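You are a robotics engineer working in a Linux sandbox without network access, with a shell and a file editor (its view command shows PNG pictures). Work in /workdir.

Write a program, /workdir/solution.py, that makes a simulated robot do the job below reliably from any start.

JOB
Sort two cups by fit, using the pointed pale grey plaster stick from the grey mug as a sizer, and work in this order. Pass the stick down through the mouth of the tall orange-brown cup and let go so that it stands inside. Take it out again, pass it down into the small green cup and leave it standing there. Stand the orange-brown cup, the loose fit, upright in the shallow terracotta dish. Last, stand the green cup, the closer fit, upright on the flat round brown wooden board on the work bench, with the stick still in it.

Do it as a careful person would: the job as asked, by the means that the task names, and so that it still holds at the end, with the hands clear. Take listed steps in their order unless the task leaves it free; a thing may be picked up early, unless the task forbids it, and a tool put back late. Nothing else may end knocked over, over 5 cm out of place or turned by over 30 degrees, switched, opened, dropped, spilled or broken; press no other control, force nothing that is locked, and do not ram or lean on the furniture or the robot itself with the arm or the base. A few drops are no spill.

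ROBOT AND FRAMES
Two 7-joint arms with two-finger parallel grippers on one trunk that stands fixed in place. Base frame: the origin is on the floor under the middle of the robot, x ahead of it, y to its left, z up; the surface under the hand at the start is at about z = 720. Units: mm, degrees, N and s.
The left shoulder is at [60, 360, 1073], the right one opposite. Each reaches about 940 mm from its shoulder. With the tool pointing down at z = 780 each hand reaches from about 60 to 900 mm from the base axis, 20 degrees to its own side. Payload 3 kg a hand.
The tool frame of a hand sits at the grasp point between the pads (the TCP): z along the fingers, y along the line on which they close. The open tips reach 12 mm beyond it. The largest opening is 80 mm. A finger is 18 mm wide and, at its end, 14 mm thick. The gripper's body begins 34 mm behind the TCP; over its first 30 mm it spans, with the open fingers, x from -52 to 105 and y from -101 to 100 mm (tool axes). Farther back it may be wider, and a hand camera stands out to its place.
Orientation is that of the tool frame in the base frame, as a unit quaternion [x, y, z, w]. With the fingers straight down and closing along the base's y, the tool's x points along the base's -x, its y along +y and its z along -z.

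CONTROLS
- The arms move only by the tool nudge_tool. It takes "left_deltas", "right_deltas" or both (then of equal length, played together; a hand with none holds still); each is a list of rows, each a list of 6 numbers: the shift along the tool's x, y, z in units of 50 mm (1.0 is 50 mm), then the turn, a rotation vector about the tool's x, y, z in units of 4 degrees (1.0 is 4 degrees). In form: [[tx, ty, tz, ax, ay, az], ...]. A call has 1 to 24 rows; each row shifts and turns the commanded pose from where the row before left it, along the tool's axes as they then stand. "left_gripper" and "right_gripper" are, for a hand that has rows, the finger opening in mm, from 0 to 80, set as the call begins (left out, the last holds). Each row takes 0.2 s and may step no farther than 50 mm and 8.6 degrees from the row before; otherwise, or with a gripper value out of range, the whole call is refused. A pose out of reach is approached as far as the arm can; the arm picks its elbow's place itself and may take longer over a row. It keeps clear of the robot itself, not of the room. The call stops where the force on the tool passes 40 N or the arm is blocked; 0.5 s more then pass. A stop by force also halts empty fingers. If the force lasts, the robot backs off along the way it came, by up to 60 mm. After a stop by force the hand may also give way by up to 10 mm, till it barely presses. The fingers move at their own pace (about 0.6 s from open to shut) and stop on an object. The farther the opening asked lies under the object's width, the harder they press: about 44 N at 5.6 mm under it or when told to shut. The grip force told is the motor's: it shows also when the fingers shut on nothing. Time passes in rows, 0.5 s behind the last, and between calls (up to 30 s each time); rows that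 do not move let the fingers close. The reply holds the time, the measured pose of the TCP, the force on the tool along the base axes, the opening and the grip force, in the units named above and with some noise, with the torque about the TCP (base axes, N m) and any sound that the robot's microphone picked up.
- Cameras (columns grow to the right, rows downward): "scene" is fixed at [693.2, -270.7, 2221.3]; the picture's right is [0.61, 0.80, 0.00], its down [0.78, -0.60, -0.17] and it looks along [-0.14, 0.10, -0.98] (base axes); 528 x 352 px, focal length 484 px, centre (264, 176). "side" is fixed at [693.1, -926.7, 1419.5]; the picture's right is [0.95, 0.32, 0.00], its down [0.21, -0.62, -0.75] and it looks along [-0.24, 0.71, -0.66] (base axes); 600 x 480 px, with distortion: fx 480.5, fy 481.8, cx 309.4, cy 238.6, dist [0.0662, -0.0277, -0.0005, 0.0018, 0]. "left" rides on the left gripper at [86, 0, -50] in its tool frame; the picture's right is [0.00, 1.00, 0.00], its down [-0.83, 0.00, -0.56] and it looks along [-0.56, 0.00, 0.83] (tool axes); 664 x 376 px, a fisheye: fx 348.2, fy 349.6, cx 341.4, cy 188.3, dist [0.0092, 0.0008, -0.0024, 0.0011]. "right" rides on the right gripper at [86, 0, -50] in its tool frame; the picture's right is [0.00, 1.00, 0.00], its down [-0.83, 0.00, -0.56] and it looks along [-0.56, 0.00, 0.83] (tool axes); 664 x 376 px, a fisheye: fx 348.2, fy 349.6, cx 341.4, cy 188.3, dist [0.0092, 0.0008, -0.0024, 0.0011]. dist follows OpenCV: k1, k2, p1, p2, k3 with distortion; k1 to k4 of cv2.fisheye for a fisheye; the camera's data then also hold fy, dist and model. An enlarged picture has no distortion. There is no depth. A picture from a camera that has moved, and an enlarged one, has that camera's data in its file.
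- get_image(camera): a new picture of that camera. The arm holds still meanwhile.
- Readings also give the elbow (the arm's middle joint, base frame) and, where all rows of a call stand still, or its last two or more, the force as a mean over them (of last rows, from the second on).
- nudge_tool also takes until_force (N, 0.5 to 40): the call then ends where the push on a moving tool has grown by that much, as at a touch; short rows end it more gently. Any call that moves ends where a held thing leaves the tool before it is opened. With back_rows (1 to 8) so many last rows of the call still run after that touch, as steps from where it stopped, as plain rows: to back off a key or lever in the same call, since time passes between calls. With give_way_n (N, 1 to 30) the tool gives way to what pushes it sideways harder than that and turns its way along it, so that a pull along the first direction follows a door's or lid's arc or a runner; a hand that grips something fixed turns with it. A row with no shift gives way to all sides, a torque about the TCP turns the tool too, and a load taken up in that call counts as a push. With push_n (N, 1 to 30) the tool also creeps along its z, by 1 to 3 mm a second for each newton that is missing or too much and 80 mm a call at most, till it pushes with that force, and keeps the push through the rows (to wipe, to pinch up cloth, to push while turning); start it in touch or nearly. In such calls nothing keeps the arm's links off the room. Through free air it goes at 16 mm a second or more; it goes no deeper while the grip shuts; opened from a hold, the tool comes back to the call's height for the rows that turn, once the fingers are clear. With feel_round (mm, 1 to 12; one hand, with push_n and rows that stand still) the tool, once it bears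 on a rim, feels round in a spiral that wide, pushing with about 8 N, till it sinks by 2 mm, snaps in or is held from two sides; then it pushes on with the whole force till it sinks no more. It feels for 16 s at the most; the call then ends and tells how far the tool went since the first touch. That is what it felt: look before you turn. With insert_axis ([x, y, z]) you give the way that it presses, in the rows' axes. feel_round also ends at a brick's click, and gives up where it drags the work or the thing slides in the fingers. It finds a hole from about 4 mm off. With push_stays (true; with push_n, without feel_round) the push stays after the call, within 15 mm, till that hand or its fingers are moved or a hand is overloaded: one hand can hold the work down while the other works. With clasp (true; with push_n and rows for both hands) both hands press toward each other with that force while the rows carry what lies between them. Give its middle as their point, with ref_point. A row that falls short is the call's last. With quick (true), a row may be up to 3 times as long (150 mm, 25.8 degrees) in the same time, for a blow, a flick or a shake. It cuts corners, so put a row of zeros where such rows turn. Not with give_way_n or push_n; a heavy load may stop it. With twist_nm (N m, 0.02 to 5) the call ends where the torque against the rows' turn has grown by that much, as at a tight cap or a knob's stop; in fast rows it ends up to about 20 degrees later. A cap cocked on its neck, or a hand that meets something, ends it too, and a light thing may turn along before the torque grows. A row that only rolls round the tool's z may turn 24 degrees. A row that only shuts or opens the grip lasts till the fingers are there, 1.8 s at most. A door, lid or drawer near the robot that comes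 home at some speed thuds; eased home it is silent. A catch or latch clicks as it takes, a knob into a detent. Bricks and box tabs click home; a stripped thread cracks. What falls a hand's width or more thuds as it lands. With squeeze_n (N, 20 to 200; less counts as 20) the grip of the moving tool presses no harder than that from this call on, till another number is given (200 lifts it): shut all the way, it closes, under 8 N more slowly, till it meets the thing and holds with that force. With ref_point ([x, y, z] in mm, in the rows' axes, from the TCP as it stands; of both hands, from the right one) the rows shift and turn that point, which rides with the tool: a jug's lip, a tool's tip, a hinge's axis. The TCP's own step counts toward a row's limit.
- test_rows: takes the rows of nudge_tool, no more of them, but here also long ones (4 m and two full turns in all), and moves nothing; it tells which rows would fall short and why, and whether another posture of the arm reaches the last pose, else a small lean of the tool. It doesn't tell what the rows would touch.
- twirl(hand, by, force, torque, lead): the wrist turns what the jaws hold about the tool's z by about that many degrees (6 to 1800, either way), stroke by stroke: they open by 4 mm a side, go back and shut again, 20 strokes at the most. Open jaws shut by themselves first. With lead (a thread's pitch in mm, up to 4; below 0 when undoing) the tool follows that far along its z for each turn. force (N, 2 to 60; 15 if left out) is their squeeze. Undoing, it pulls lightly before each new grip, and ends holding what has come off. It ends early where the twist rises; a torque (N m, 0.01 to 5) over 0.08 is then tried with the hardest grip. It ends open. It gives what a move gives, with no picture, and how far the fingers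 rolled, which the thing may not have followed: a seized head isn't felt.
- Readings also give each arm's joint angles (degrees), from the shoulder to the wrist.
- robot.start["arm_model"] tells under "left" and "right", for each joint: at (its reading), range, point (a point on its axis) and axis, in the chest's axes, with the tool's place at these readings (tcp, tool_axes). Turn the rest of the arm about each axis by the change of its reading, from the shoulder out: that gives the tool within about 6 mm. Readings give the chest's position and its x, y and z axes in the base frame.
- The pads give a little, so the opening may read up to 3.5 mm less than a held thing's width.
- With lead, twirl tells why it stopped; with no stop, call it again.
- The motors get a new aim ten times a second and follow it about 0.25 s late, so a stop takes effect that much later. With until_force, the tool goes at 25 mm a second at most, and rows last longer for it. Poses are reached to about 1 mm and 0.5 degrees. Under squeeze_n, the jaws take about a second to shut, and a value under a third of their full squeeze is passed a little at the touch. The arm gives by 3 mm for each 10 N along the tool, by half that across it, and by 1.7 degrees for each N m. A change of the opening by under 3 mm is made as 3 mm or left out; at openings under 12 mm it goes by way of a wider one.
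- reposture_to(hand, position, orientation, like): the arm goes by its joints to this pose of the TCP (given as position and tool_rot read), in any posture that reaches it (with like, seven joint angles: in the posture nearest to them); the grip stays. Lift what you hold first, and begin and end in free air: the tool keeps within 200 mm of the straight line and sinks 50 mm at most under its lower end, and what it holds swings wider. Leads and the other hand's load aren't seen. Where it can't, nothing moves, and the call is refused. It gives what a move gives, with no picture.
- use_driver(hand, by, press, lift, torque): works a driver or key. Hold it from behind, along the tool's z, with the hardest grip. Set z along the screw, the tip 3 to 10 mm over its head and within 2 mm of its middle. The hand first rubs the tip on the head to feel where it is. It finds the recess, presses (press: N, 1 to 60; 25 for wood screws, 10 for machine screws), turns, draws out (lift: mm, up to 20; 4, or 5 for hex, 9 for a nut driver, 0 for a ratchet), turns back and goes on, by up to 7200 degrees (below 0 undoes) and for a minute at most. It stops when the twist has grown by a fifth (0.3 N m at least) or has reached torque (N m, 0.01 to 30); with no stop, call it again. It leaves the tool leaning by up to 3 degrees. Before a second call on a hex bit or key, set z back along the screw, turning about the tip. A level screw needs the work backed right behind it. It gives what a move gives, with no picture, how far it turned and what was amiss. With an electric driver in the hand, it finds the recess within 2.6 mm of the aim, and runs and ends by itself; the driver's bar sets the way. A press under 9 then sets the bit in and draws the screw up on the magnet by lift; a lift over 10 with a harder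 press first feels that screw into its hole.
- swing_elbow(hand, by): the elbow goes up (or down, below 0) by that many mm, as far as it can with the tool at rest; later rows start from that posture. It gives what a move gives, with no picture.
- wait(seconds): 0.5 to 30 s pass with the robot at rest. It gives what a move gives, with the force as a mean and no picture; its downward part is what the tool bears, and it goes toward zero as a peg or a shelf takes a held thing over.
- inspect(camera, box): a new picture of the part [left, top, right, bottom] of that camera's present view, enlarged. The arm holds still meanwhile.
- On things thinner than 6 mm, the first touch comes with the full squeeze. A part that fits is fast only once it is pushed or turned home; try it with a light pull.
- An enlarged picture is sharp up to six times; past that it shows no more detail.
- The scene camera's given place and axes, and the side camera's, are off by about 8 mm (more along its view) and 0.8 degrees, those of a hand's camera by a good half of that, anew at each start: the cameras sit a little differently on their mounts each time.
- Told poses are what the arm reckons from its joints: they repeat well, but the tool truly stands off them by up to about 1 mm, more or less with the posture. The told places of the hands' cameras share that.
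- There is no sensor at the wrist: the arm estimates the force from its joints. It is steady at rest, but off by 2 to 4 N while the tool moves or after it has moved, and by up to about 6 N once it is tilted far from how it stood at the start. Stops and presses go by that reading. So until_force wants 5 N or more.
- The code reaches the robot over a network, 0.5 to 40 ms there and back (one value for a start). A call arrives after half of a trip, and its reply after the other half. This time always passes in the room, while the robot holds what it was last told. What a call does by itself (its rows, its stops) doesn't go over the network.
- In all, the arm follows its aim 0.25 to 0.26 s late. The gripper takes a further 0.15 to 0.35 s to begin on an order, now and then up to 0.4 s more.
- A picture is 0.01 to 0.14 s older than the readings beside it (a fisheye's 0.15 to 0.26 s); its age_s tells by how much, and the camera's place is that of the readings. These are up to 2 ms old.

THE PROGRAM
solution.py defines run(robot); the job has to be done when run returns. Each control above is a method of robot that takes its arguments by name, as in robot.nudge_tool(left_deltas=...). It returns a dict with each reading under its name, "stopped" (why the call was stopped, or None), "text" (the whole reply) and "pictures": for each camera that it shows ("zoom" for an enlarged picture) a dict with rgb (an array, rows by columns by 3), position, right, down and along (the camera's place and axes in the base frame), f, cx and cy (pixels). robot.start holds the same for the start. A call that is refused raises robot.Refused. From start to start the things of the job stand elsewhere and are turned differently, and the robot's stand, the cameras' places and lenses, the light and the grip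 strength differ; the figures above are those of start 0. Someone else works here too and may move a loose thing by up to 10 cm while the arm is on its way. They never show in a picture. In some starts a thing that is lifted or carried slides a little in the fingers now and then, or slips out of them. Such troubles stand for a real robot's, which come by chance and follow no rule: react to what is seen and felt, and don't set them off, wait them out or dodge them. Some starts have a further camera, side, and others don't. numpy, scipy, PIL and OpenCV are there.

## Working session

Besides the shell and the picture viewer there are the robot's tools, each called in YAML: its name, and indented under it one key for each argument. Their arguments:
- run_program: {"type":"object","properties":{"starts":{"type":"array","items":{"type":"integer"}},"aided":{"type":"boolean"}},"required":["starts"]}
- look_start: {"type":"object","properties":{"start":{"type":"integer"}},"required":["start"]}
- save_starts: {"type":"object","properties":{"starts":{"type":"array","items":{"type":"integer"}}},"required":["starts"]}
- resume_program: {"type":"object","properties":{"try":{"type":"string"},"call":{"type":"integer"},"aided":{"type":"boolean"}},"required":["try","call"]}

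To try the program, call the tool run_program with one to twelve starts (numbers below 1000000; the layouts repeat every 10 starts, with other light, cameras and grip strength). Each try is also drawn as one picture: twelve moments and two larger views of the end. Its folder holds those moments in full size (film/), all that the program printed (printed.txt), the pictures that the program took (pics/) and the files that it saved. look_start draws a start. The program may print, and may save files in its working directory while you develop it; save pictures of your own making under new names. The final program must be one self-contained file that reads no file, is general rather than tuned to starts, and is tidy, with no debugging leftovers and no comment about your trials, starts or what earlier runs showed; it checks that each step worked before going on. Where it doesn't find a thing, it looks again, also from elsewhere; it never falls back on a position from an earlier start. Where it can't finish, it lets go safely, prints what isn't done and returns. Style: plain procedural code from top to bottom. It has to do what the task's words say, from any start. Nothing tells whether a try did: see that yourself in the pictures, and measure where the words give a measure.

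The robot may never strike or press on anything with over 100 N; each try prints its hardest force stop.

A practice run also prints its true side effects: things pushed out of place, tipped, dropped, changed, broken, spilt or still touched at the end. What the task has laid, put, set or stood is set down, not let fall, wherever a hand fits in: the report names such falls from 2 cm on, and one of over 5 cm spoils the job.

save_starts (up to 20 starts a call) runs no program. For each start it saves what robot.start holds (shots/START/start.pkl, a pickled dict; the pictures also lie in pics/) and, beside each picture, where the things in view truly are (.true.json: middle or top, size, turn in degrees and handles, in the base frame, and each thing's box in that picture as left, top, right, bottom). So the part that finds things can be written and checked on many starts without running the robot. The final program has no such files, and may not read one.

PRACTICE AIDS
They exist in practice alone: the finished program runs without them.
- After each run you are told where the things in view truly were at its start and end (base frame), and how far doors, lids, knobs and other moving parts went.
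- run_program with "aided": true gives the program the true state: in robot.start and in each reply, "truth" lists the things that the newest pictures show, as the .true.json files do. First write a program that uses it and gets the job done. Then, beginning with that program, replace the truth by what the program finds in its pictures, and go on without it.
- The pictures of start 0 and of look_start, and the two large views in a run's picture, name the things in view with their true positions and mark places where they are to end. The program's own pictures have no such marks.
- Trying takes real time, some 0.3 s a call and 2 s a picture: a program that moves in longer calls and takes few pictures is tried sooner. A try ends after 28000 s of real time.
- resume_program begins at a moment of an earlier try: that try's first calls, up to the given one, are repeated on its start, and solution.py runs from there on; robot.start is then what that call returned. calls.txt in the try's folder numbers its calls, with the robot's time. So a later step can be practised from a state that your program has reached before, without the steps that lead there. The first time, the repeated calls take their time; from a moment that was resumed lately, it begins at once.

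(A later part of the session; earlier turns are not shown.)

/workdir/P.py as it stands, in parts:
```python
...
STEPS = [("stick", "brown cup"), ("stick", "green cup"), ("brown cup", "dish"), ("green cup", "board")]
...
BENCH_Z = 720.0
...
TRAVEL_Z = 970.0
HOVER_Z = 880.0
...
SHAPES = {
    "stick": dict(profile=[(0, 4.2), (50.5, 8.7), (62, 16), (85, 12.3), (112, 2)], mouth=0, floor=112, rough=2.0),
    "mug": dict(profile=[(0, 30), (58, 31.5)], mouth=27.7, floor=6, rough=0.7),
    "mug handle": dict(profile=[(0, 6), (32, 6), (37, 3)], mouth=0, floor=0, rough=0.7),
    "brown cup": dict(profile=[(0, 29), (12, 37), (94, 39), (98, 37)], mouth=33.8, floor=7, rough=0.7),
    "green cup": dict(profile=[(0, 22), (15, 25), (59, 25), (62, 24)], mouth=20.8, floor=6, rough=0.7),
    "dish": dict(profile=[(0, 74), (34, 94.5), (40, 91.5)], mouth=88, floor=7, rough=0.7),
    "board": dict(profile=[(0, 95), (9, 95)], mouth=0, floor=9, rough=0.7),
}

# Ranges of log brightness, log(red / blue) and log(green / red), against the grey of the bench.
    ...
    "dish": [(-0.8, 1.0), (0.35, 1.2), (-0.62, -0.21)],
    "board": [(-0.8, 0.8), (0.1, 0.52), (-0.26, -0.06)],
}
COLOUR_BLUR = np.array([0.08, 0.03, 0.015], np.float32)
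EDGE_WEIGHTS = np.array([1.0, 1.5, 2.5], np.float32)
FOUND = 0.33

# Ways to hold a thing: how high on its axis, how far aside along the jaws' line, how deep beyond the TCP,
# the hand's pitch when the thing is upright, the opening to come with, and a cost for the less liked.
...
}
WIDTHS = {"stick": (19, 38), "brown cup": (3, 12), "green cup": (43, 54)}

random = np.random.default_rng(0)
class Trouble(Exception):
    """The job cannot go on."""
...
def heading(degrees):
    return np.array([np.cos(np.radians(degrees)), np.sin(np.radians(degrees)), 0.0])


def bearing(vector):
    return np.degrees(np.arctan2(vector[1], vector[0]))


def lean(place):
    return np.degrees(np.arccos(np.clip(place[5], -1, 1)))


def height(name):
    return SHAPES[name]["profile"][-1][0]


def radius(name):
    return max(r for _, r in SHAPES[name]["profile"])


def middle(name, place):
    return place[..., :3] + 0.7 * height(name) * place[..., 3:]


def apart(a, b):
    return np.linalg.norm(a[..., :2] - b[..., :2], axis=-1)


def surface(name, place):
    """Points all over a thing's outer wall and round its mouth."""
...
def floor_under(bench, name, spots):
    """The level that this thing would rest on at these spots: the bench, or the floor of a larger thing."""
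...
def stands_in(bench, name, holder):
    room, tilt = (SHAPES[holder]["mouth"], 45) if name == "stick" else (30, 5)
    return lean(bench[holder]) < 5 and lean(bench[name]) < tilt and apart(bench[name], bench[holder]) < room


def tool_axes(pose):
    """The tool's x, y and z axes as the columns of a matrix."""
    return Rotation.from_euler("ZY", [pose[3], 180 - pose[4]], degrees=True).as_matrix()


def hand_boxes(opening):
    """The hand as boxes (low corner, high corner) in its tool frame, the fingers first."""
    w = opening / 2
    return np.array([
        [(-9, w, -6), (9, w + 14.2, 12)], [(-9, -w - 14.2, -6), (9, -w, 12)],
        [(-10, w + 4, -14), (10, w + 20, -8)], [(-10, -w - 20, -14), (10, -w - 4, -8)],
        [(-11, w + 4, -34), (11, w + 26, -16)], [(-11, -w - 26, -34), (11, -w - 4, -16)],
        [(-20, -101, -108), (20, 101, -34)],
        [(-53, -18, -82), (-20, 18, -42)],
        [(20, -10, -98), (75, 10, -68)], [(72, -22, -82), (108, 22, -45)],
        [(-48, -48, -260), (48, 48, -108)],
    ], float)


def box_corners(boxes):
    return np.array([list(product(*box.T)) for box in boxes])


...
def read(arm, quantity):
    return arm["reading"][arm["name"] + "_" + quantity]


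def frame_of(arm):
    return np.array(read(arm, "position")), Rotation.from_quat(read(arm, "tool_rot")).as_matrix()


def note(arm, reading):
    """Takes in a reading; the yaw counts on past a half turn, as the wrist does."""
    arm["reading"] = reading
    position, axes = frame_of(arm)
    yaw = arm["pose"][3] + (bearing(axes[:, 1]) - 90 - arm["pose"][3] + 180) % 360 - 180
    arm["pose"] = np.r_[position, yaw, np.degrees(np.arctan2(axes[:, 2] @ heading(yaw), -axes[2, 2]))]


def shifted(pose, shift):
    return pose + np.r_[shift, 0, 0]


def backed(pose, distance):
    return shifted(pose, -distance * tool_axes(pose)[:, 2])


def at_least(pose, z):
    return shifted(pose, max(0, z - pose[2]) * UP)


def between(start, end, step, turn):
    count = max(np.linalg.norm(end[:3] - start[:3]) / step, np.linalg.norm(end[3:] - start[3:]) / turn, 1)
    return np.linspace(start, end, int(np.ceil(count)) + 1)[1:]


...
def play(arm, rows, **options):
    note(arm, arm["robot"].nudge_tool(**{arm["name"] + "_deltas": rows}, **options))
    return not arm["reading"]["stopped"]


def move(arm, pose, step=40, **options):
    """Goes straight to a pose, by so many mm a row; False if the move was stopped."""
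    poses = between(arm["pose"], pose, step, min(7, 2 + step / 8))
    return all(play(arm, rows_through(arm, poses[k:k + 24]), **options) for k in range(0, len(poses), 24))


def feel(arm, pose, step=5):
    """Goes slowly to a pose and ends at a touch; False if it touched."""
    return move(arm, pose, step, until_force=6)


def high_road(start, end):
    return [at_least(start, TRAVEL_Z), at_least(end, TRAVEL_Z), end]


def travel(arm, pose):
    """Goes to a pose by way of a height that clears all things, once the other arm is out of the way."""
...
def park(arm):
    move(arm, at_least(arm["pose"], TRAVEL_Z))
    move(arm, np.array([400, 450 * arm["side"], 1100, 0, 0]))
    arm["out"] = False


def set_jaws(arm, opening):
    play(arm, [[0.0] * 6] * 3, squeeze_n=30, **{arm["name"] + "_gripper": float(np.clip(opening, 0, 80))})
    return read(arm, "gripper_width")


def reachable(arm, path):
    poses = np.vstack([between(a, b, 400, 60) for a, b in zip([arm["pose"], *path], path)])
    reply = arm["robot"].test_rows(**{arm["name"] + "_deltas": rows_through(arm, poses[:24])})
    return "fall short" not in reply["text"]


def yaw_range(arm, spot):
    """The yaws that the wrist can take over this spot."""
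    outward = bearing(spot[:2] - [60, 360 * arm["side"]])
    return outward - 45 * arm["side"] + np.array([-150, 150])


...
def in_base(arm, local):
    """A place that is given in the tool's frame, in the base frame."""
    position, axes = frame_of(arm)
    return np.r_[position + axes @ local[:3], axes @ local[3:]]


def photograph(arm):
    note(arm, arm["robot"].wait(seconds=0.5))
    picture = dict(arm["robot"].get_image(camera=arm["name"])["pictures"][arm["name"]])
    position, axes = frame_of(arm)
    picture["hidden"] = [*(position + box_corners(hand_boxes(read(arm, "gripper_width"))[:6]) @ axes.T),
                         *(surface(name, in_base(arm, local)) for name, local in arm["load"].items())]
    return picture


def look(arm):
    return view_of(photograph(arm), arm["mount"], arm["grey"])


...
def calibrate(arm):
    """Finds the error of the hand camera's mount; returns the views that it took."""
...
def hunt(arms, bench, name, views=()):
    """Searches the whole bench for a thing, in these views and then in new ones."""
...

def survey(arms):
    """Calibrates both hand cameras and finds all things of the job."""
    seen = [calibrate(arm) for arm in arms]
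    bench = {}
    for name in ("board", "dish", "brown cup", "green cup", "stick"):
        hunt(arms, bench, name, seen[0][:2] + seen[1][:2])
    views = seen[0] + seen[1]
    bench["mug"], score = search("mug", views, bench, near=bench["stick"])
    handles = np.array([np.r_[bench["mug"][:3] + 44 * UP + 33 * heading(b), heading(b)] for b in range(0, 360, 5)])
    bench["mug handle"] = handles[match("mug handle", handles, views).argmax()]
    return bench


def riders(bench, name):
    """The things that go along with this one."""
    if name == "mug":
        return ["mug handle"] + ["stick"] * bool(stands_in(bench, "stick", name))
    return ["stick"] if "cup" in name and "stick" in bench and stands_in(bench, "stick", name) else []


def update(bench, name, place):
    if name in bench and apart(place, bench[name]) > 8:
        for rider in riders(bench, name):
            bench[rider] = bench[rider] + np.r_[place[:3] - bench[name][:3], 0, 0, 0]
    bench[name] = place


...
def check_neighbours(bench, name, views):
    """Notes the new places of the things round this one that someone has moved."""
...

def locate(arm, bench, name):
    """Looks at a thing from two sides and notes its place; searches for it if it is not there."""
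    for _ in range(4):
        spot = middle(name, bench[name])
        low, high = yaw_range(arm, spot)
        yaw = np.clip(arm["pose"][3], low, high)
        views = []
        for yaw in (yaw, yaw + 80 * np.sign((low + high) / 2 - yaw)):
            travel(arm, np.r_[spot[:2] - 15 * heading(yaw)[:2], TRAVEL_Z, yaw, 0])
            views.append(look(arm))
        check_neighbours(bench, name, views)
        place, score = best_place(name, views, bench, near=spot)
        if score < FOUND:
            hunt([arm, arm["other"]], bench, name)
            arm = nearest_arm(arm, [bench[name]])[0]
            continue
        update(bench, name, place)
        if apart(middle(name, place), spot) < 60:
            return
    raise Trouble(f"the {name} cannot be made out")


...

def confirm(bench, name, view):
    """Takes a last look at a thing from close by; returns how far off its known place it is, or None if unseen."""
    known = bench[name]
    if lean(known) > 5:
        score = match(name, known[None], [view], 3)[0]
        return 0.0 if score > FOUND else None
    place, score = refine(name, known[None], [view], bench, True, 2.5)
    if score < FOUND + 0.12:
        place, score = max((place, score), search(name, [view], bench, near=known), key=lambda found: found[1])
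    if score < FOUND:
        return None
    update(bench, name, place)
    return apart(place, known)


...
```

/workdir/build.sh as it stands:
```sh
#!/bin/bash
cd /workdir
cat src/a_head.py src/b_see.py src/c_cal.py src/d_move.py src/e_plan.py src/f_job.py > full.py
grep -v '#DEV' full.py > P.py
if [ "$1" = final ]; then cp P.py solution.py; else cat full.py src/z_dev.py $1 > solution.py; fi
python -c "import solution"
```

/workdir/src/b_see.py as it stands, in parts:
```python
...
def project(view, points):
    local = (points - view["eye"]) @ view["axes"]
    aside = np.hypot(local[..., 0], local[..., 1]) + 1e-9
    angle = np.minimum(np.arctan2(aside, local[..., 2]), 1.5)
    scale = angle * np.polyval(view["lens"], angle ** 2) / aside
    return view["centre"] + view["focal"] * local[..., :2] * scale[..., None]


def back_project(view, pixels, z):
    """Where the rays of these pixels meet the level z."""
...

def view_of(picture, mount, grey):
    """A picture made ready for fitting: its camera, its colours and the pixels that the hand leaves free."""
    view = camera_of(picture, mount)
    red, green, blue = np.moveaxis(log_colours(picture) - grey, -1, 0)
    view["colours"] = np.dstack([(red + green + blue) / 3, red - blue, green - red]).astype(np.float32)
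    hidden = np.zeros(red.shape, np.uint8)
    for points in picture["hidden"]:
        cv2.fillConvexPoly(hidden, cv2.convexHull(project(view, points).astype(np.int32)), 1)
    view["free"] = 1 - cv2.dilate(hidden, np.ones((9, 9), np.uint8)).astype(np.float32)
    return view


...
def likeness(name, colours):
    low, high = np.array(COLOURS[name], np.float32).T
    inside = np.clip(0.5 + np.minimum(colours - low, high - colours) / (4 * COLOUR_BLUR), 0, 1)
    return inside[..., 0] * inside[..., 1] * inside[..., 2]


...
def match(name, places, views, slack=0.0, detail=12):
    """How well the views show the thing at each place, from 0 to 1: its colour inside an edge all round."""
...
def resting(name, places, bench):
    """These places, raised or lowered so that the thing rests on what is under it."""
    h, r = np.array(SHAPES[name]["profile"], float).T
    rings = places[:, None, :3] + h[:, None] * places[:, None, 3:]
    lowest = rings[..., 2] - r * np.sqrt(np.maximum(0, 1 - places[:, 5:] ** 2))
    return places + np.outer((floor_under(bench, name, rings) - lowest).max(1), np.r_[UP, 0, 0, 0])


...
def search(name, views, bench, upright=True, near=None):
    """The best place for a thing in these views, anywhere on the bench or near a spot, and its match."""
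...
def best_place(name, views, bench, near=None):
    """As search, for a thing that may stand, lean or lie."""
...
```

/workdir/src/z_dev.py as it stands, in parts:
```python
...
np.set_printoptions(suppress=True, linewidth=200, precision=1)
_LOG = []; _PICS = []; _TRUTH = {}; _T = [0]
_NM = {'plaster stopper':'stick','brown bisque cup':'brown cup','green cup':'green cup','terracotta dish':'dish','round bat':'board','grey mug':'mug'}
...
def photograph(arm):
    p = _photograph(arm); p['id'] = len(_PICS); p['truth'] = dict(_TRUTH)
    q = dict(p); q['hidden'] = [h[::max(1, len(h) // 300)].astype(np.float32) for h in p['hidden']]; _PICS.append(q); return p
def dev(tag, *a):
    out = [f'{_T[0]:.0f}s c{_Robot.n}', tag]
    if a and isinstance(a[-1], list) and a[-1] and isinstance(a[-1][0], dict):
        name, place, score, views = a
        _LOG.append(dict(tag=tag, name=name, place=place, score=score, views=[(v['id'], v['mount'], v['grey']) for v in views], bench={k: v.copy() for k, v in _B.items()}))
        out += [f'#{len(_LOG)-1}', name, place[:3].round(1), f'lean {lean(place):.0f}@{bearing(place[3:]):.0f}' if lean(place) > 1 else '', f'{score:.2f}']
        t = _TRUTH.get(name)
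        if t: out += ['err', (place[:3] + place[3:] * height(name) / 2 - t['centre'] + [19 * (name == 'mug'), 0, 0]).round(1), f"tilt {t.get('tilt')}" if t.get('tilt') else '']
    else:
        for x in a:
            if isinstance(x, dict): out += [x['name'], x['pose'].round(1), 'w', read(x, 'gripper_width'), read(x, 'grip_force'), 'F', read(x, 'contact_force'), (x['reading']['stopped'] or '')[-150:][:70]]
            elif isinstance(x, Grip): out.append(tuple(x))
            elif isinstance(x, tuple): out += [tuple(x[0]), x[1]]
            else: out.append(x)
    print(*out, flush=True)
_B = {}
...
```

View /workdir/view/a.png

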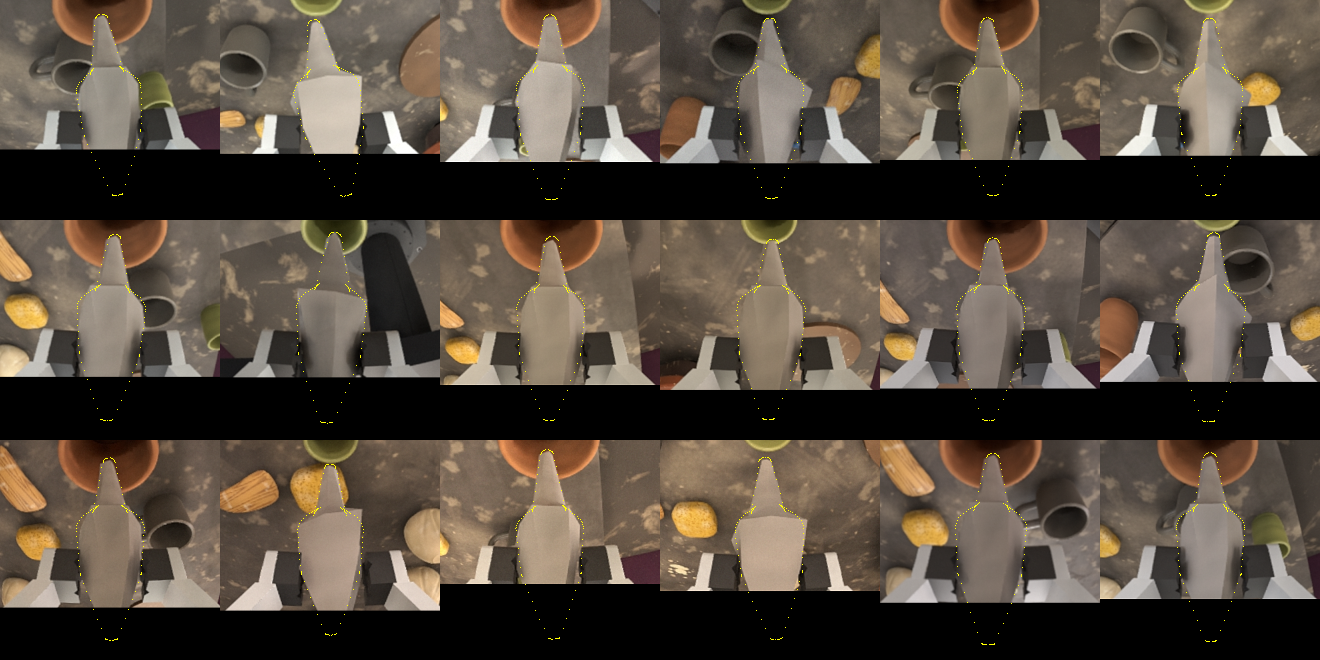

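```bash
cd /workdir; python - <<'E'
def sub(f, a, b):
    s=open(f).read(); assert s.count(a)==1,(f,a,s.count(a)); open(f,'w').write(s.replace(a,b))
A='src/a_head.py'
sub(A,'''    "board": dict(profile=[(0, 95), (9, 95)], mouth=0, floor=9, rough=0.7),
''','''    "board": dict(profile=[(0, 95), (9, 95)], mouth=0, floor=9, rough=0.7),
    "wheel": dict(profile=[(0, 92), (262, 92)], mouth=0, floor=0, rough=0.7),
''')
sub(A,'''    "board": [(-0.8, 0.8), (0.1, 0.52), (-0.26, -0.06)],
''','''    "board": [(-0.8, 0.8), (0.1, 0.52), (-0.26, -0.06)],
    "wheel": [(-1.5, 1.0), (0.3, 1.4), (-1.0, -0.32)],
''')
s=open(A).read()
i=s.index('# Ways to hold a thing'); j=s.index('WIDTHS =')
s=s[:i]+'''# Ways to hold a thing: how high on its axis, where the TCP stands from there (tool axes), the hand's pitch
# when the thing is upright, the opening to come with, and a cost for the less liked.
Grip = namedtuple("Grip", "at offset tilt opening cost")
TOP_GRIP = Grip(89, (0, 0, 0), 0, 38, 0)
NARROW_GRIP = TOP_GRIP._replace(opening=29, cost=1)
GRIPS = {
    "stick": [TOP_GRIP, NARROW_GRIP] + [Grip(70, (0, 0, -4), tilt, 48, 6) for tilt in (-60, -45, 45, 60)],
    "brown cup": [Grip(90, (0, aside, 0), tilt, 28, abs(tilt) / 8) for aside in (-36, 36) for tilt in (0, -35, 35, -55, 55)],
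    "green cup": [Grip(48, (0, 0, -3), tilt, 68, cost) for tilt, cost in ((-56, 0), (-50, 0.5), (-62, 0.5))],
}
'''+s[j:]
open(A,'w').write(s)
sub(A,'''def apart(a, b):''','''def top(name, place):
    return place[:3] + height(name) * place[3:]


def apart(a, b):''')
sub(A,'''    room, tilt = (SHAPES[holder]["mouth"], 45) if name == "stick" else (30, 5)
    return lean(bench[holder]) < 5 and lean(bench[name]) < tilt and apart(bench[name], bench[holder]) < room
''','''    room, tilt = (SHAPES[holder]["mouth"], 45) if name == "stick" else (35, 5)
    waist = bench[name][:3] + height(name) / 2 * bench[name][3:]
    return lean(bench[holder]) < 5 and lean(bench[name]) < tilt and apart(waist, bench[holder]) < room
''')
sub(A,'''        [(-48, -48, -260), (48, 48, -108)],
''','''        [(-48, -48, -260), (48, 48, -108)],
        [(-148, -80, -260), (148, 80, -175)], [(-80, -148, -260), (80, 148, -175)],
''')
sub(A,'''the fingers first."""''','''from the fingers to the wrist."""''')

B='src/b_see.py'
sub(B,'''    hidden = np.zeros(red.shape, np.uint8)
    for points in picture["hidden"]:
        cv2.fillConvexPoly(hidden, cv2.convexHull(project(view, points).astype(np.int32)), 1)
    view["free"] = 1 - cv2.dilate(hidden, np.ones((9, 9), np.uint8)).astype(np.float32)
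    return view
''','''    view["free"] = np.ones(red.shape, np.float32)
    return hide(view, picture["fingers"])
''')
sub(B,'''def view_of(picture, mount, grey):''','''def hide(view, bodies):
    """This view without the pixels that these bodies cover."""
    hidden = np.zeros(view["free"].shape, np.uint8)
    for points in bodies:
        cv2.fillConvexPoly(hidden, cv2.convexHull(project(view, points).astype(np.int32)), 1)
    return {**view, "free": view["free"] * (1 - cv2.dilate(hidden, np.ones((9, 9), np.uint8)))}


def view_of(picture, mount, grey):''')
open(B,'a').write('''

def held_place(view, assumed, position, axes):
    """The place of the held stick, which may have slid or turned between the pads from the place assumed."""
    place = assumed
    for spread in (1, 0.7, 0.5, 0.3, 0.15):
        slides = random.normal(0, spread, (600, 3)) * [4, 1, 4] @ axes.T
        turns = Rotation.from_rotvec(random.normal(0, spread, (600, 3)) * [3, 10, 0] @ axes.T, degrees=True)
        trials = np.vstack([place, np.c_[position + turns.apply(place[:3] - position) + slides, turns.apply(place[3:])]])
        strayed = np.linalg.norm(middle("stick", trials) - middle("stick", assumed), axis=1)
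        place = trials[(match("stick", trials, [view], 2 * spread, 8) - 0.004 * strayed).argmax()]
    before, after = match("stick", np.array([assumed, place]), [view])
    dev("held %.2f" % before, "stick", place, after, [view])  #DEV
    return place if after > max(FOUND, before + 0.05) and np.linalg.norm(place - assumed) > 6 else assumed


def wheel_place(view, bench):
    """Where the near end of the potter's wheel with its tall pail stands, by its red housing, or None."""
    view = hide(view, [surface(name, bench[name]) for name in ("dish", "brown cup")])
    red = (likeness("wheel", view["colours"]) * view["free"] > 0.5).astype(np.uint8)
    rows, columns = np.nonzero(cv2.erode(red, np.ones((5, 5), np.uint8)))
    spots = back_project(view, np.c_[columns, rows].astype(float), BENCH_Z + 60)
    if len(spots) < 500:
        return None
    front = np.median(spots[spots[:, 0] < np.percentile(spots[:, 0], 3)], axis=0)
    return np.r_[front[0] + radius("wheel") - 4, front[1], BENCH_Z, UP]
''')

D='src/d_move.py'
sub(D,'''    picture["hidden"] = [*(position + box_corners(hand_boxes(read(arm, "gripper_width"))[:6]) @ axes.T),
                         *(surface(name, in_base(arm, local)) for name, local in arm["load"].items())]
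''','''    picture["fingers"] = position + box_corners(hand_boxes(read(arm, "gripper_width"))[:6]) @ axes.T
''')
sub(D,'''def photograph(arm):''','''def in_tool(arm, place):
    position, axes = frame_of(arm)
    return np.r_[(place[:3] - position) @ axes, place[3:] @ axes]


def photograph(arm):''')
sub(D,'''    views = seen[0] + seen[1]
    bench["mug"], score = search("mug", views, bench, near=bench["stick"])
    dev("mug", "mug", bench["mug"], score, views)  #DEV
    handles = np.array([np.r_[bench["mug"][:3] + 44 * UP + 33 * heading(b), heading(b)] for b in range(0, 360, 5)])
    bench["mug handle"] = handles[match("mug handle", handles, views).argmax()]
    return bench
''','''    views = seen[0] + seen[1]
    bench["mug"], score = search("mug", views, bench, near=bench["stick"])
    dev("mug", "mug", bench["mug"], score, views)  #DEV
    if score < FOUND - 0.05:
        hunt(arms, bench, "mug", views)
    handles = np.array([np.r_[bench["mug"][:3] + 44 * UP + 33 * heading(b), heading(b)] for b in range(0, 360, 5)])
    bench["mug handle"] = handles[match("mug handle", handles, views).argmax()]
    wheel = wheel_place(views[0], bench)
    dev("wheel", wheel)  #DEV
    if wheel is not None:
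        bench["wheel"] = wheel
    return bench
''')
sub(D,'''    if name == "mug":
        return''','''    if name == "mug" and "mug handle" in bench:
        return''')
s=open(D).read()
i=s.index('def locate('); j=s.index('def confirm(')
s=s[:i]+'''def by_reach(arms, spots):
    """Both arms, the one first that reaches these spots with more ease; the arm at work is preferred."""
    return sorted(arms, key=lambda arm: max(apart(spot, shoulder(arm)) for spot in spots) - 150 * arm["out"])


def locate(arms, bench, name, bound_for=()):
    """Looks at a thing from two sides and notes its place; searches for it if it is not there."""
    for _ in range(4):
        spot = middle(name, bench[name])
        arm = by_reach(arms, [spot, *bound_for])[0]
        low, high = yaw_range(arm, spot)
        first = np.clip(arm["pose"][3], low, high)
        views = []
        for yaw in (first, first + 80 * np.sign((low + high) / 2 - first)):
            travel(arm, np.r_[spot[:2] - 15 * heading(yaw)[:2], TRAVEL_Z, yaw, 0])
            views.append(look(arm))
        check_neighbours(bench, name, views)
        place, score = best_place(name, views, bench, near=spot)
        dev("locate", name, place, score, views)  #DEV
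        if score < FOUND:
            hunt(arms, bench, name)
            continue
        update(bench, name, place)
        if apart(middle(name, place), spot) < 60:
            return
    raise Trouble(f"the {name} cannot be made out")


'''+s[j:]
open(D,'w').write(s)
sub(D,'''def yaw_range(arm, spot):
    """The yaws that the wrist can take over this spot."""
    outward = bearing(spot[:2] - [60, 360 * arm["side"]])
''','''def shoulder(arm):
    return np.array([60, 360 * arm["side"]])


def yaw_range(arm, spot):
    """The yaws that the wrist can take over this spot."""
    outward = bearing(spot[:2] - shoulder(arm))
''')
E
cat > src/e_plan.py <<'E'


# ---------------------------------------------------------------- planning

def obstacles(bench, without):
    return np.vstack([surface(name, place) for name, place in bench.items() if name not in without])


def clearance(pose, opening, points, bench):
    """The least gap between the hand in this pose and these points or the ground."""
    boxes, axes = hand_boxes(opening), tool_axes(pose)
    local = (points[apart(points, pose) < 320] - pose[:3]) @ axes
    gap = 100.0
    for low, high in boxes:
        near = local[(local[:, 2] > low[2] - 15) & (local[:, 2] < high[2] + 15)]
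        gap = np.linalg.norm(near - np.clip(near, low, high), axis=1).min(initial=gap)
    corners = pose[:3] + box_corners(boxes) @ axes.T
    flat = {name: bench[name] for name in ("board", "dish")}
    return min(gap, (corners[..., 2] - floor_under(flat, "stick", corners)).min())


def standing_in(bench, holder):
    return np.r_[bench[holder][:3] + SHAPES[holder]["floor"] * UP, UP]


def free_spot(bench, name):
    """A place on the bare bench, among the things of the job and near the mug, that has room all round."""
    spots = random.dirichlet(np.full(5, 0.4), 2000) @ [bench[k][:2] for k in ("mug", "dish", "board", "brown cup", "green cup")]
    room = np.min([apart(spots, middle(other, place)) - radius(other) for other, place in bench.items() if other != name], axis=0)
    return np.r_[spots[(8 * np.minimum(room, radius(name) + 50) - apart(spots, bench["mug"])).argmax()], BENCH_Z, UP]


def sunk(bench, name):
    """Whether this is the stick, deep in the brown cup, where the fingers fit only in the middle of the mouth."""
    return name == "stick" and stands_in(bench, name, "brown cup")


def aim_at(bench, name):
    return standing_in(bench, "brown cup") if sunk(bench, name) else bench[name]


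def holding_pose(place, grip, yaw, pitch):
    pose = np.r_[place[:3] + grip.at * place[3:], yaw, pitch]
    return shifted(pose, tool_axes(pose) @ grip.offset)


def attitudes(arm, place, grip):
    """The yaws and pitches from which this grip meets a thing at this place."""
    low, high = yaw_range(arm, place)
    if lean(place) < 5:
        return [(yaw, grip.tilt) for yaw in np.arange(low - 30, high + 30, 10)]
    turns = [(bearing(place[3:]) + 180 * k, grip.tilt + lean(place) * (1 if k % 2 else -1)) for k in range(-3, 4)]
    return [(yaw, pitch) for yaw, pitch in turns if low - 30 < yaw < high + 30 and abs(pitch) < 80]


def ways(arm, bench, place, grips, points, yaw_before):
    """The grips and poses in which the hand fits round a thing at this place, the roomiest and handiest first."""
    options = []
    for grip in grips:
        for yaw, pitch in attitudes(arm, place, grip):
            pose = holding_pose(place, grip, yaw, pitch)
            room = clearance(pose, grip.opening, points, bench)
            if room > 0.5:
                room = min(room, *(clearance(backed(pose, d), grip.opening, points, bench) for d in (12, 30, 60)))
            if room > 0.5:
                cost = grip.cost + abs(yaw - yaw_before) / 150 - 1.5 * np.log(min(room, 12)) - 2 * tool_axes(pose)[0, 2]
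                cost += 3 * sum(np.linalg.norm(pose - failed) < 45 for failed in arm["failed"])
                options.append((cost, grip, pose))
    return [option[1:] for option in sorted(options, key=lambda option: option[0])]


def way_in(pose):
    """From the hover to the thing."""
    return [at_least(backed(pose, 60), HOVER_Z), backed(pose, 60), pose]


def way_over(bench, name, grip, start, end):
    """From a pose that holds a thing, up and over the other things to above another pose."""
    others = [other for other in bench if other not in (name, *riders(bench, name), "wheel")]
    track = between(start, end, 15, 15)
    reach = radius(name) + abs(grip.offset[1]) + 20
    tops = [surface(other, bench[other])[:, 2].max() for other in others
            if apart(track, middle(other, bench[other])).min() < radius(other) + reach]
    z = max([BENCH_Z + 10, *tops]) + 18 + grip.at
    points = obstacles(bench, (name, *riders(bench, name)))
    while min(clearance(at_least(pose, z), grip.opening, points, bench) for pose in track) < 8 and z < TRAVEL_Z:
        z += 15
    return [at_least(start, z), at_least(end, z)]


def plan_set_down(arm, bench, name, grip, start, goal, lead=()):
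    """A pose in reach for standing a held thing at the goal, or None."""
    grip = NARROW_GRIP if grip == TOP_GRIP else grip
    for _, pose in ways(arm, bench, goal, [grip], obstacles(bench, (name, *riders(bench, name))), start[3])[:20]:
        if reachable(arm, [*lead, *way_over(bench, name, grip, start, pose), pose, backed(pose, 60)]):
            return pose
    return None


def plan(arm, bench, name, goal):
    """A grip and a pose to take a thing in, such that this arm can stand it at the goal, or None."""
    upright = {rider: standing_in(bench, name) for rider in riders(bench, name)}
    points = obstacles({**bench, **upright}, ["stick"] if name == "stick" else [])
    options = ways(arm, bench, aim_at(bench, name), GRIPS[name], points, arm["pose"][3])
    if sunk(bench, name):
        # The jaws have to close along the line on which the stick's point stands off the middle.
        point = top(name, bench[name])
        options = [(grip, pose) for grip, pose in options if abs((point - pose[:3]) @ tool_axes(pose)[:, 0]) < 3.2]
    failures = 0
    for grip, pose in options[:50]:
        lead = [*high_road(arm["pose"], way_in(pose)[0])[:2], *way_in(pose)[1:]]
        if reachable(arm, lead):
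            if plan_set_down(arm, bench, name, grip, pose, goal, lead) is not None:
                return grip, pose
            failures += 1
            if failures > 4:
                break
    return None
E
cat > src/f_job.py <<'E'


# ---------------------------------------------------------------- handling

def withdraw(arm):
    move(arm, backed(arm["pose"], 20), 6)
    move(arm, backed(arm["pose"], 45), 15)
    move(arm, at_least(arm["pose"], HOVER_Z), 25)


def reach_round(arm, pose):
    """Slides the open fingers round a thing; False if they met something."""
    return move(arm, backed(pose, 60), 15) and feel(arm, backed(pose, 38)) and move(arm, backed(pose, 38)) and feel(arm, pose)


def reach_into_cup(arm, bench, pose):
    """Puts the open fingers round the stick's point, eases it to the brown cup's middle and goes in with it."""
    on_rim = at_least(pose, top("brown cup", bench["brown cup"])[2] + 14)
    at_point = np.r_[top("stick", bench["stick"])[:2], on_rim[2:]]
    return (move(arm, backed(at_point, 35), 15) and feel(arm, at_point)
            and move(arm, on_rim, 2.5) and feel(arm, pose, 3))


def take(arm, bench, name, grip, pose):
    """Grips a thing, going by a last look at it; True if it is in the hand."""
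    if not travel(arm, way_in(pose)[0]):
        arm["failed"].append(pose)
        return False
    set_jaws(arm, grip.opening)
    view = look(arm)
    check_neighbours(bench, name, [view])
    in_cup = sunk(bench, name)
    if not all(confirm(bench, thing, view) < 6 for thing in ["brown cup"] * in_cup + [name]):
        arm["failed"].append(pose)
        return False
    place = aim_at(bench, name)
    pose = holding_pose(place, grip, *pose[3:])
    arrived = reach_into_cup(arm, bench, pose) if in_cup else reach_round(arm, pose)
    dev("take", name, arrived, grip, pose, arm)  #DEV
    if arrived:
        arm["width"] = set_jaws(arm, 0)
        dev("shut", name, arm)  #DEV
        if WIDTHS[name][0] < arm["width"] < WIDTHS[name][1]:
            arm["load"] = {name: in_tool(arm, place), **{rider: in_tool(arm, bench[rider]) for rider in riders(bench, name)}}
            return True
        set_jaws(arm, grip.opening)
    arm["failed"].append(pose)
    withdraw(arm)
    return False


def still_held(arm):
    return abs(read(arm, "gripper_width") - arm["width"]) < 3


def carry(arm, path):
    """Takes the load along a path; False if it got stuck or slipped out."""
    for pose in path:
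        if not (move(arm, pose, 18) and still_held(arm)):
            dev("carry failed", arm)  #DEV
            return False
    return True


def look_past_load(arm, name):
    """A view of what lies beyond the held thing; notes if the stick has turned in the fingers."""
    view = look(arm)
    if name == "stick":
        arm["load"][name] = in_tool(arm, held_place(view, in_base(arm, arm["load"][name]), *frame_of(arm)))
    return hide(view, [surface(thing, in_base(arm, local)) for thing, local in arm["load"].items()])


def standing_pose(local, goal, yaw):
    """The pose at this yaw that stands a thing, held at this place in the tool's frame, upright at the goal."""
    pose = np.r_[goal[:3], yaw, np.degrees(np.arctan2(-local[3], -local[5]))]
    return shifted(pose, -tool_axes(pose) @ (local[:3] + 30 * local[3:]) + 30 * UP)


def lower(arm, pose):
    """Lowers the load till it stands; False if it met something else on the way, or nothing."""
    if feel(arm, shifted(pose, 12 * UP)) and still_held(arm):
        move(arm, shifted(pose, 12 * UP))
        feel(arm, shifted(pose, -8 * UP), 1.5)
    dev("lower", pose, arm)  #DEV
    return still_held(arm) and -7 < arm["pose"][2] - pose[2] < 13


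def bring(arm, bench, name, grip, holder):
    """Carries the held thing to its holder, or without one to a free spot, and lowers it there; True once it stands."""
    for _ in range(4):
        goal = standing_in(bench, holder) if holder else free_spot(bench, name)
        pose = plan_set_down(arm, bench, name, grip, arm["pose"], goal)
        if pose is None or not carry(arm, way_over(bench, name, grip, arm["pose"], pose)):
            return False
        view = look_past_load(arm, name)
        if holder:
            off = confirm(bench, holder, view)
            if off == np.inf and not (carry(arm, [shifted(arm["pose"], 130 * UP)])
                                      and confirm(bench, holder, look_past_load(arm, name)) < np.inf):
                return False
            if off > 8:
                continue
            goal = standing_in(bench, holder)
        exact = standing_pose(arm["load"][name], goal, pose[3])
        if holder == "brown cup":
            exact[:2] = goal[:2] + np.clip(exact[:2] - goal[:2], -1.5, 1.5)
        if not carry(arm, [at_least(exact, arm["pose"][2])]):
            return False
        if lower(arm, exact):
            return True
        if not still_held(arm):
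            return False
        arm["failed"].append(pose)
    return False


def let_go(arm, bench, opening):
    for thing, local in arm["load"].items():
        bench[thing] = resting(thing, np.r_[in_base(arm, local)[:3], UP][None], bench)[0]
    arm["load"] = {}
    set_jaws(arm, opening)
    note(arm, arm["robot"].wait(seconds=0.5))
    withdraw(arm)


def give_up_load(arm, bench, opening):
    """Lowers what the hand still holds till it bears on something, and lets it go."""
    if still_held(arm):
        feel(arm, np.r_[arm["pose"][:2], BENCH_Z + 20, arm["pose"][3:]], 3)
    let_go(arm, bench, opening)


def refuge(name):
    """Where a thing can be left for a while: the stick in its mug, a cup on the bare bench."""
    return "mug" if name == "stick" else None


def transfer(arm, bench, name, holder, grip, pose):
    """Moves a thing to its holder; True if it was set down there."""
    if not take(arm, bench, name, grip, pose):
        return False
    arrived = bring(arm, bench, name, grip, holder)
    if arrived or (still_held(arm) and bring(arm, bench, name, grip, refuge(name))):
        let_go(arm, bench, arm["width"] + 4.5 if grip.at == TOP_GRIP.at else grip.opening)
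    else:
        give_up_load(arm, bench, max(grip.opening, arm["width"] + 4.5))
    return arrived


def advance(arms, bench, name, holder):
    """Makes one move toward standing a thing in its holder, straight or by way of its refuge; True if it got there."""
    for target in (holder, refuge(name)):
        goal = standing_in(bench, target) if target else free_spot(bench, name)
        for arm in by_reach(arms, [bench[name], goal]):
            if arm["other"]["out"]:
                park(arm["other"])
            found = plan(arm, bench, name, goal)
            dev("plan", name, target, arm["name"], found)  #DEV
            if found:
                return transfer(arm, bench, name, target, *found) and target == holder
    raise Trouble(f"the hands find no way to take the {name}")


# ---------------------------------------------------------------- the job

def unfinished(bench, done):
    """The steps still to do; once the stick has stood in the brown cup, that step stays done."""
    return [step for step in STEPS if step not in done or (step != STEPS[0] and not stands_in(bench, *step))]


def work(arms, bench, done):
    in_view = None
    for _ in range(MOST_MOVES):
        name, holder = unfinished(bench, done)[0]
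        if lean(bench[holder]) >= 5:
            name, holder = holder, None
        if in_view != name:
            locate(arms, bench, name, [bench[holder or name]])
        done.discard((name, holder))
        arrived = advance(arms, bench, name, holder)
        if holder and not arrived:
            locate(arms, bench, holder)
        locate(arms, bench, name)
        if name == "green cup":
            locate(arms, bench, "stick")
        in_view = name
        if holder and arrived and stands_in(bench, name, holder):
            done.add((name, holder))
        if not unfinished(bench, done):
            in_view = "brown cup"
            locate(arms, bench, in_view)
        if not unfinished(bench, done):
            return
    raise Trouble("too many moves have failed")


def run(robot):
    arms = [dict(robot=robot, name=name, side=side, pose=np.zeros(5), out=True, load={}, failed=[])
            for name, side in (("left", 1), ("right", -1))]
    for arm, other in (arms, arms[::-1]):
        arm["other"] = other
        note(arm, robot.start)
    bench, done = {}, set()
    try:
        survey(arms, bench)
        work(arms, bench, done)
        print("Done: the brown cup stands in the dish, the green cup with the stick on the board.")
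    except (Trouble, robot.Refused) as trouble:
        print(f"Stopped: {trouble}.")
        for name, holder in unfinished(bench, done):
            print(f"Not done: standing the {name} {'on' if holder == 'board' else 'in'} the {holder}.")
    for arm in arms:
        if arm["load"]:
            give_up_load(arm, bench, arm["width"] + 10)
        park(arm)
E
python - <<'E'
def sub(f, a, b):
    s=open(f).read(); assert s.count(a)==1,(f,a,s.count(a)); open(f,'w').write(s.replace(a,b))
D='/workdir/src/d_move.py'
sub(D,'def survey(arms):','def survey(arms, bench):')
sub(D,'''    seen = [calibrate(arm) for arm in arms]
    bench = {}
''','''    seen = [calibrate(arm) for arm in arms]
''')
sub(D,'''        bench["wheel"] = wheel
    return bench
''','''        bench["wheel"] = wheel
''')
sub(D,'or None if unseen."""','infinite if unseen."""')
sub(D,'return 0.0 if score > FOUND else None','return 0.0 if score > FOUND else np.inf')
sub(D,'''    if score < FOUND:
        return None
    update''','''    if score < FOUND:
        return np.inf
    update''')
sub('/workdir/src/a_head.py','''
UP = np''','''MOST_MOVES = 30

UP = np''')
sub('/workdir/src/f_job.py','''["brown cup"] * in_cup + [name]''','''(["brown cup", name] if in_cup else [name])''')
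Z='/workdir/src/z_dev.py'
sub(Z,'''q = dict(p); q['hidden'] = [h[::max(1, len(h) // 300)].astype(np.float32) for h in p['hidden']]; _PICS.append(q); return p''','''_PICS.append(dict(p)); return p''')
sub(Z,"_LOG = [];","MOST_MOVES = 12\n_LOG = [];")
sub(Z,"[-150:][:70]]","[-170:][:90].split('hand): ')[-1][:45]]")
E
./build.sh; python -m pyflakes P.py 2>/dev/null | head
```

```text
(no output)
```

```bash
cd /workdir; cat > src/x_slip1.py <<'E'

STEPS[:] = STEPS[:2]; MOST_MOVES = 9
_carry = carry; _n = [0]; _rs = None
def carry(arm, path):
    global _rs
    if _rs is None: _rs = np.random.default_rng(int(abs(arm['pose']).sum() * 1000))
    if len(path) == 2 and 'stick' in arm['load'] and apart(arm['pose'], _B['brown cup']) < 10 and arm['pose'][2] < 830 and _n[0] < 6:
        _n[0] += 1
        up = _rs.uniform(35, 108); goal = shifted(arm['pose'], np.r_[_rs.normal(0, 3, 2), up])
        if not _carry(arm, [goal]): return False
        if _n[0] % 3 == 0: dev('held check'); look_past_load(arm, 'stick')
        play(arm, [[*_rs.normal(0, 0.08, 2), -0.05, 0, 0, 0]] * 4, **{arm['name'] + '_gripper': 45})
        dev('DROP', round(up)); arm['width'] = -9
        return False
    return _carry(arm, path)
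E
./build.sh src/x_slip1.py
```

```text
(no output)
```

run_program:
  starts: [20,25,27]
  aided: true

```text
start 20: the program ran to its end; ended at 411 s after 325 calls; force stops 0; side effects: none; picture: runs/018_start20/film.png
truly, at the start (base frame, mm): plaster stopper middle [530.0, -100.0, 782.0], turned -90.0 degrees; brown bisque cup middle [483.0, -214.0, 769.0], turned -173.0 degrees; green cup middle [431.0, -9.0, 751.0], turned -175.0 degrees; terracotta dish middle [563.0, -469.0, 740.0], turned 7.0 degrees; round bat middle [573.0, 216.0, 724.0], turned 97.0 degrees; rubber kidney rib middle [729.0, -332.0, 723.0], turned -110.0 degrees; wooden modeling stick middle [695.0, -490.0, 724.0], turned -85.0 degrees; grey mug middle [549.0, -100.0, 749.0], turned 0.0 degrees; wooden rib middle [723.0, -199.0, 723.0], turned -78.0 degrees; banding wheel head middle [830.0, -520.0, 796.0], turned to -0.0 degrees (shut 0.0, open 360.0)
truly, at the end (base frame, mm): plaster stopper middle [484.0, -231.0, 780.0], turned -101.0 degrees; brown bisque cup middle [478.0, -220.0, 769.0], turned -172.0 degrees; green cup middle [431.0, -9.0, 751.0], turned -175.0 degrees; terracotta dish middle [563.0, -469.0, 740.0], turned 7.0 degrees; round bat middle [573.0, 216.0, 724.0], turned 97.0 degrees
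truly, parts that move: banding wheel head turns from 0 (shut) to 360 (open) degrees: -0 at the start, -0 to -0 on the way, -0 at the end; wheel speed knob turns from 0 (shut) to 200 (open) degrees: 0 at the start, 0 to 0 on the way, 0 at the end; wheel direction switch turns from 14 (shut) to -14 (open) degrees: 14 at the start, 14 to 14 on the way, 14 at the end; wheel power switch turns from 14 (shut) to -14 (open) degrees: 14 at the start, 14 to 14 on the way, 14 at the end; mister trigger turns from 0 (shut) to 20 (open) degrees: -0 at the start, -0 to -0 on the way, -0 at the end
Not done: standing the stick in the green cup.

start 25: the program ran to its end; ended at 440 s after 329 calls; force stops 0; side effects: none; picture: runs/018_start25/film.png
truly, at the start (base frame, mm): plaster stopper middle [580.0, -50.0, 782.0], turned -90.0 degrees; brown bisque cup middle [561.0, -291.0, 769.0], turned 41.0 degrees; green cup middle [500.0, -26.0, 751.0], turned -94.0 degrees; terracotta dish middle [579.0, -472.0, 740.0], turned 97.0 degrees; round bat middle [679.0, 167.0, 724.0], turned 120.0 degrees; grey mug middle [599.0, -50.0, 749.0], turned 0.0 degrees
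truly, at the end (base frame, mm): plaster stopper middle [560.0, -304.0, 781.0], turned -41.0 degrees; brown bisque cup middle [561.0, -291.0, 769.0], turned 41.0 degrees; green cup middle [500.0, -26.0, 751.0], turned -94.0 degrees; terracotta dish middle [579.0, -472.0, 740.0], turned 97.0 degrees; round bat middle [679.0, 167.0, 724.0], turned 120.0 degrees
truly, parts that move: wheel speed knob turns from 0 (shut) to 200 (open) degrees: 0 at the start, 0 to 0 on the way, 0 at the end; wheel direction switch turns from 14 (shut) to -14 (open) degrees: 14 at the start, 14 to 14 on the way, 14 at the end; wheel power switch turns from 14 (shut) to -14 (open) degrees: 14 at the start, 14 to 14 on the way, 14 at the end; banding wheel head turns from 0 (shut) to 360 (open) degrees: -0 at the start, -0 to -0 on the way, -0 at the end; mister trigger turns from 0 (shut) to 20 (open) degrees: -0 at the start, -0 to -0 on the way, -0 at the end
Not done: standing the stick in the green cup.

start 27: the program ran to its end; ended at 464 s after 351 calls; force stops 0; side effects: none; picture: runs/018_start27/film.png
truly, at the start (base frame, mm): plaster stopper middle [580.0, 0.0, 782.0], turned -90.0 degrees; brown bisque cup middle [505.0, -209.0, 769.0], turned -31.0 degrees; green cup middle [612.0, 132.0, 751.0], turned -48.0 degrees; terracotta dish middle [554.0, -420.0, 740.0], turned -42.0 degrees; round bat middle [624.0, 337.0, 724.0], turned 74.0 degrees; grey mug middle [599.0, 0.0, 749.0], turned 0.0 degrees; water pail middle [829.0, 408.0, 907.0], turned -90.0 degrees; wooden modeling stick middle [745.0, -390.0, 724.0], turned -85.0 degrees; rubber kidney rib middle [779.0, -232.0, 723.0], turned -110.0 degrees
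truly, at the end (base frame, mm): plaster stopper middle [501.0, -200.0, 780.0], turned -123.0 degrees; brown bisque cup middle [503.0, -211.0, 769.0], turned -34.0 degrees; green cup middle [612.0, 132.0, 751.0], turned -48.0 degrees; terracotta dish middle [554.0, -420.0, 740.0], turned -42.0 degrees; round bat middle [624.0, 337.0, 724.0], turned 74.0 degrees
truly, parts that move: wheel speed knob turns from 0 (shut) to 200 (open) degrees: 0 at the start, 0 to 0 on the way, 0 at the end; wheel direction switch turns from 14 (shut) to -14 (open) degrees: 14 at the start, 14 to 14 on the way, 14 at the end; wheel power switch turns from 14 (shut) to -14 (open) degrees: 14 at the start, 14 to 14 on the way, 14 at the end; banding wheel head turns from 0 (shut) to 360 (open) degrees: -0 at the start, -0 to -0 on the way, -0 at the end; mister trigger turns from 0 (shut) to 20 (open) degrees: -0 at the start, -0 to -0 on the way, -0 at the end
Not done: standing the stick in the green cup.
```

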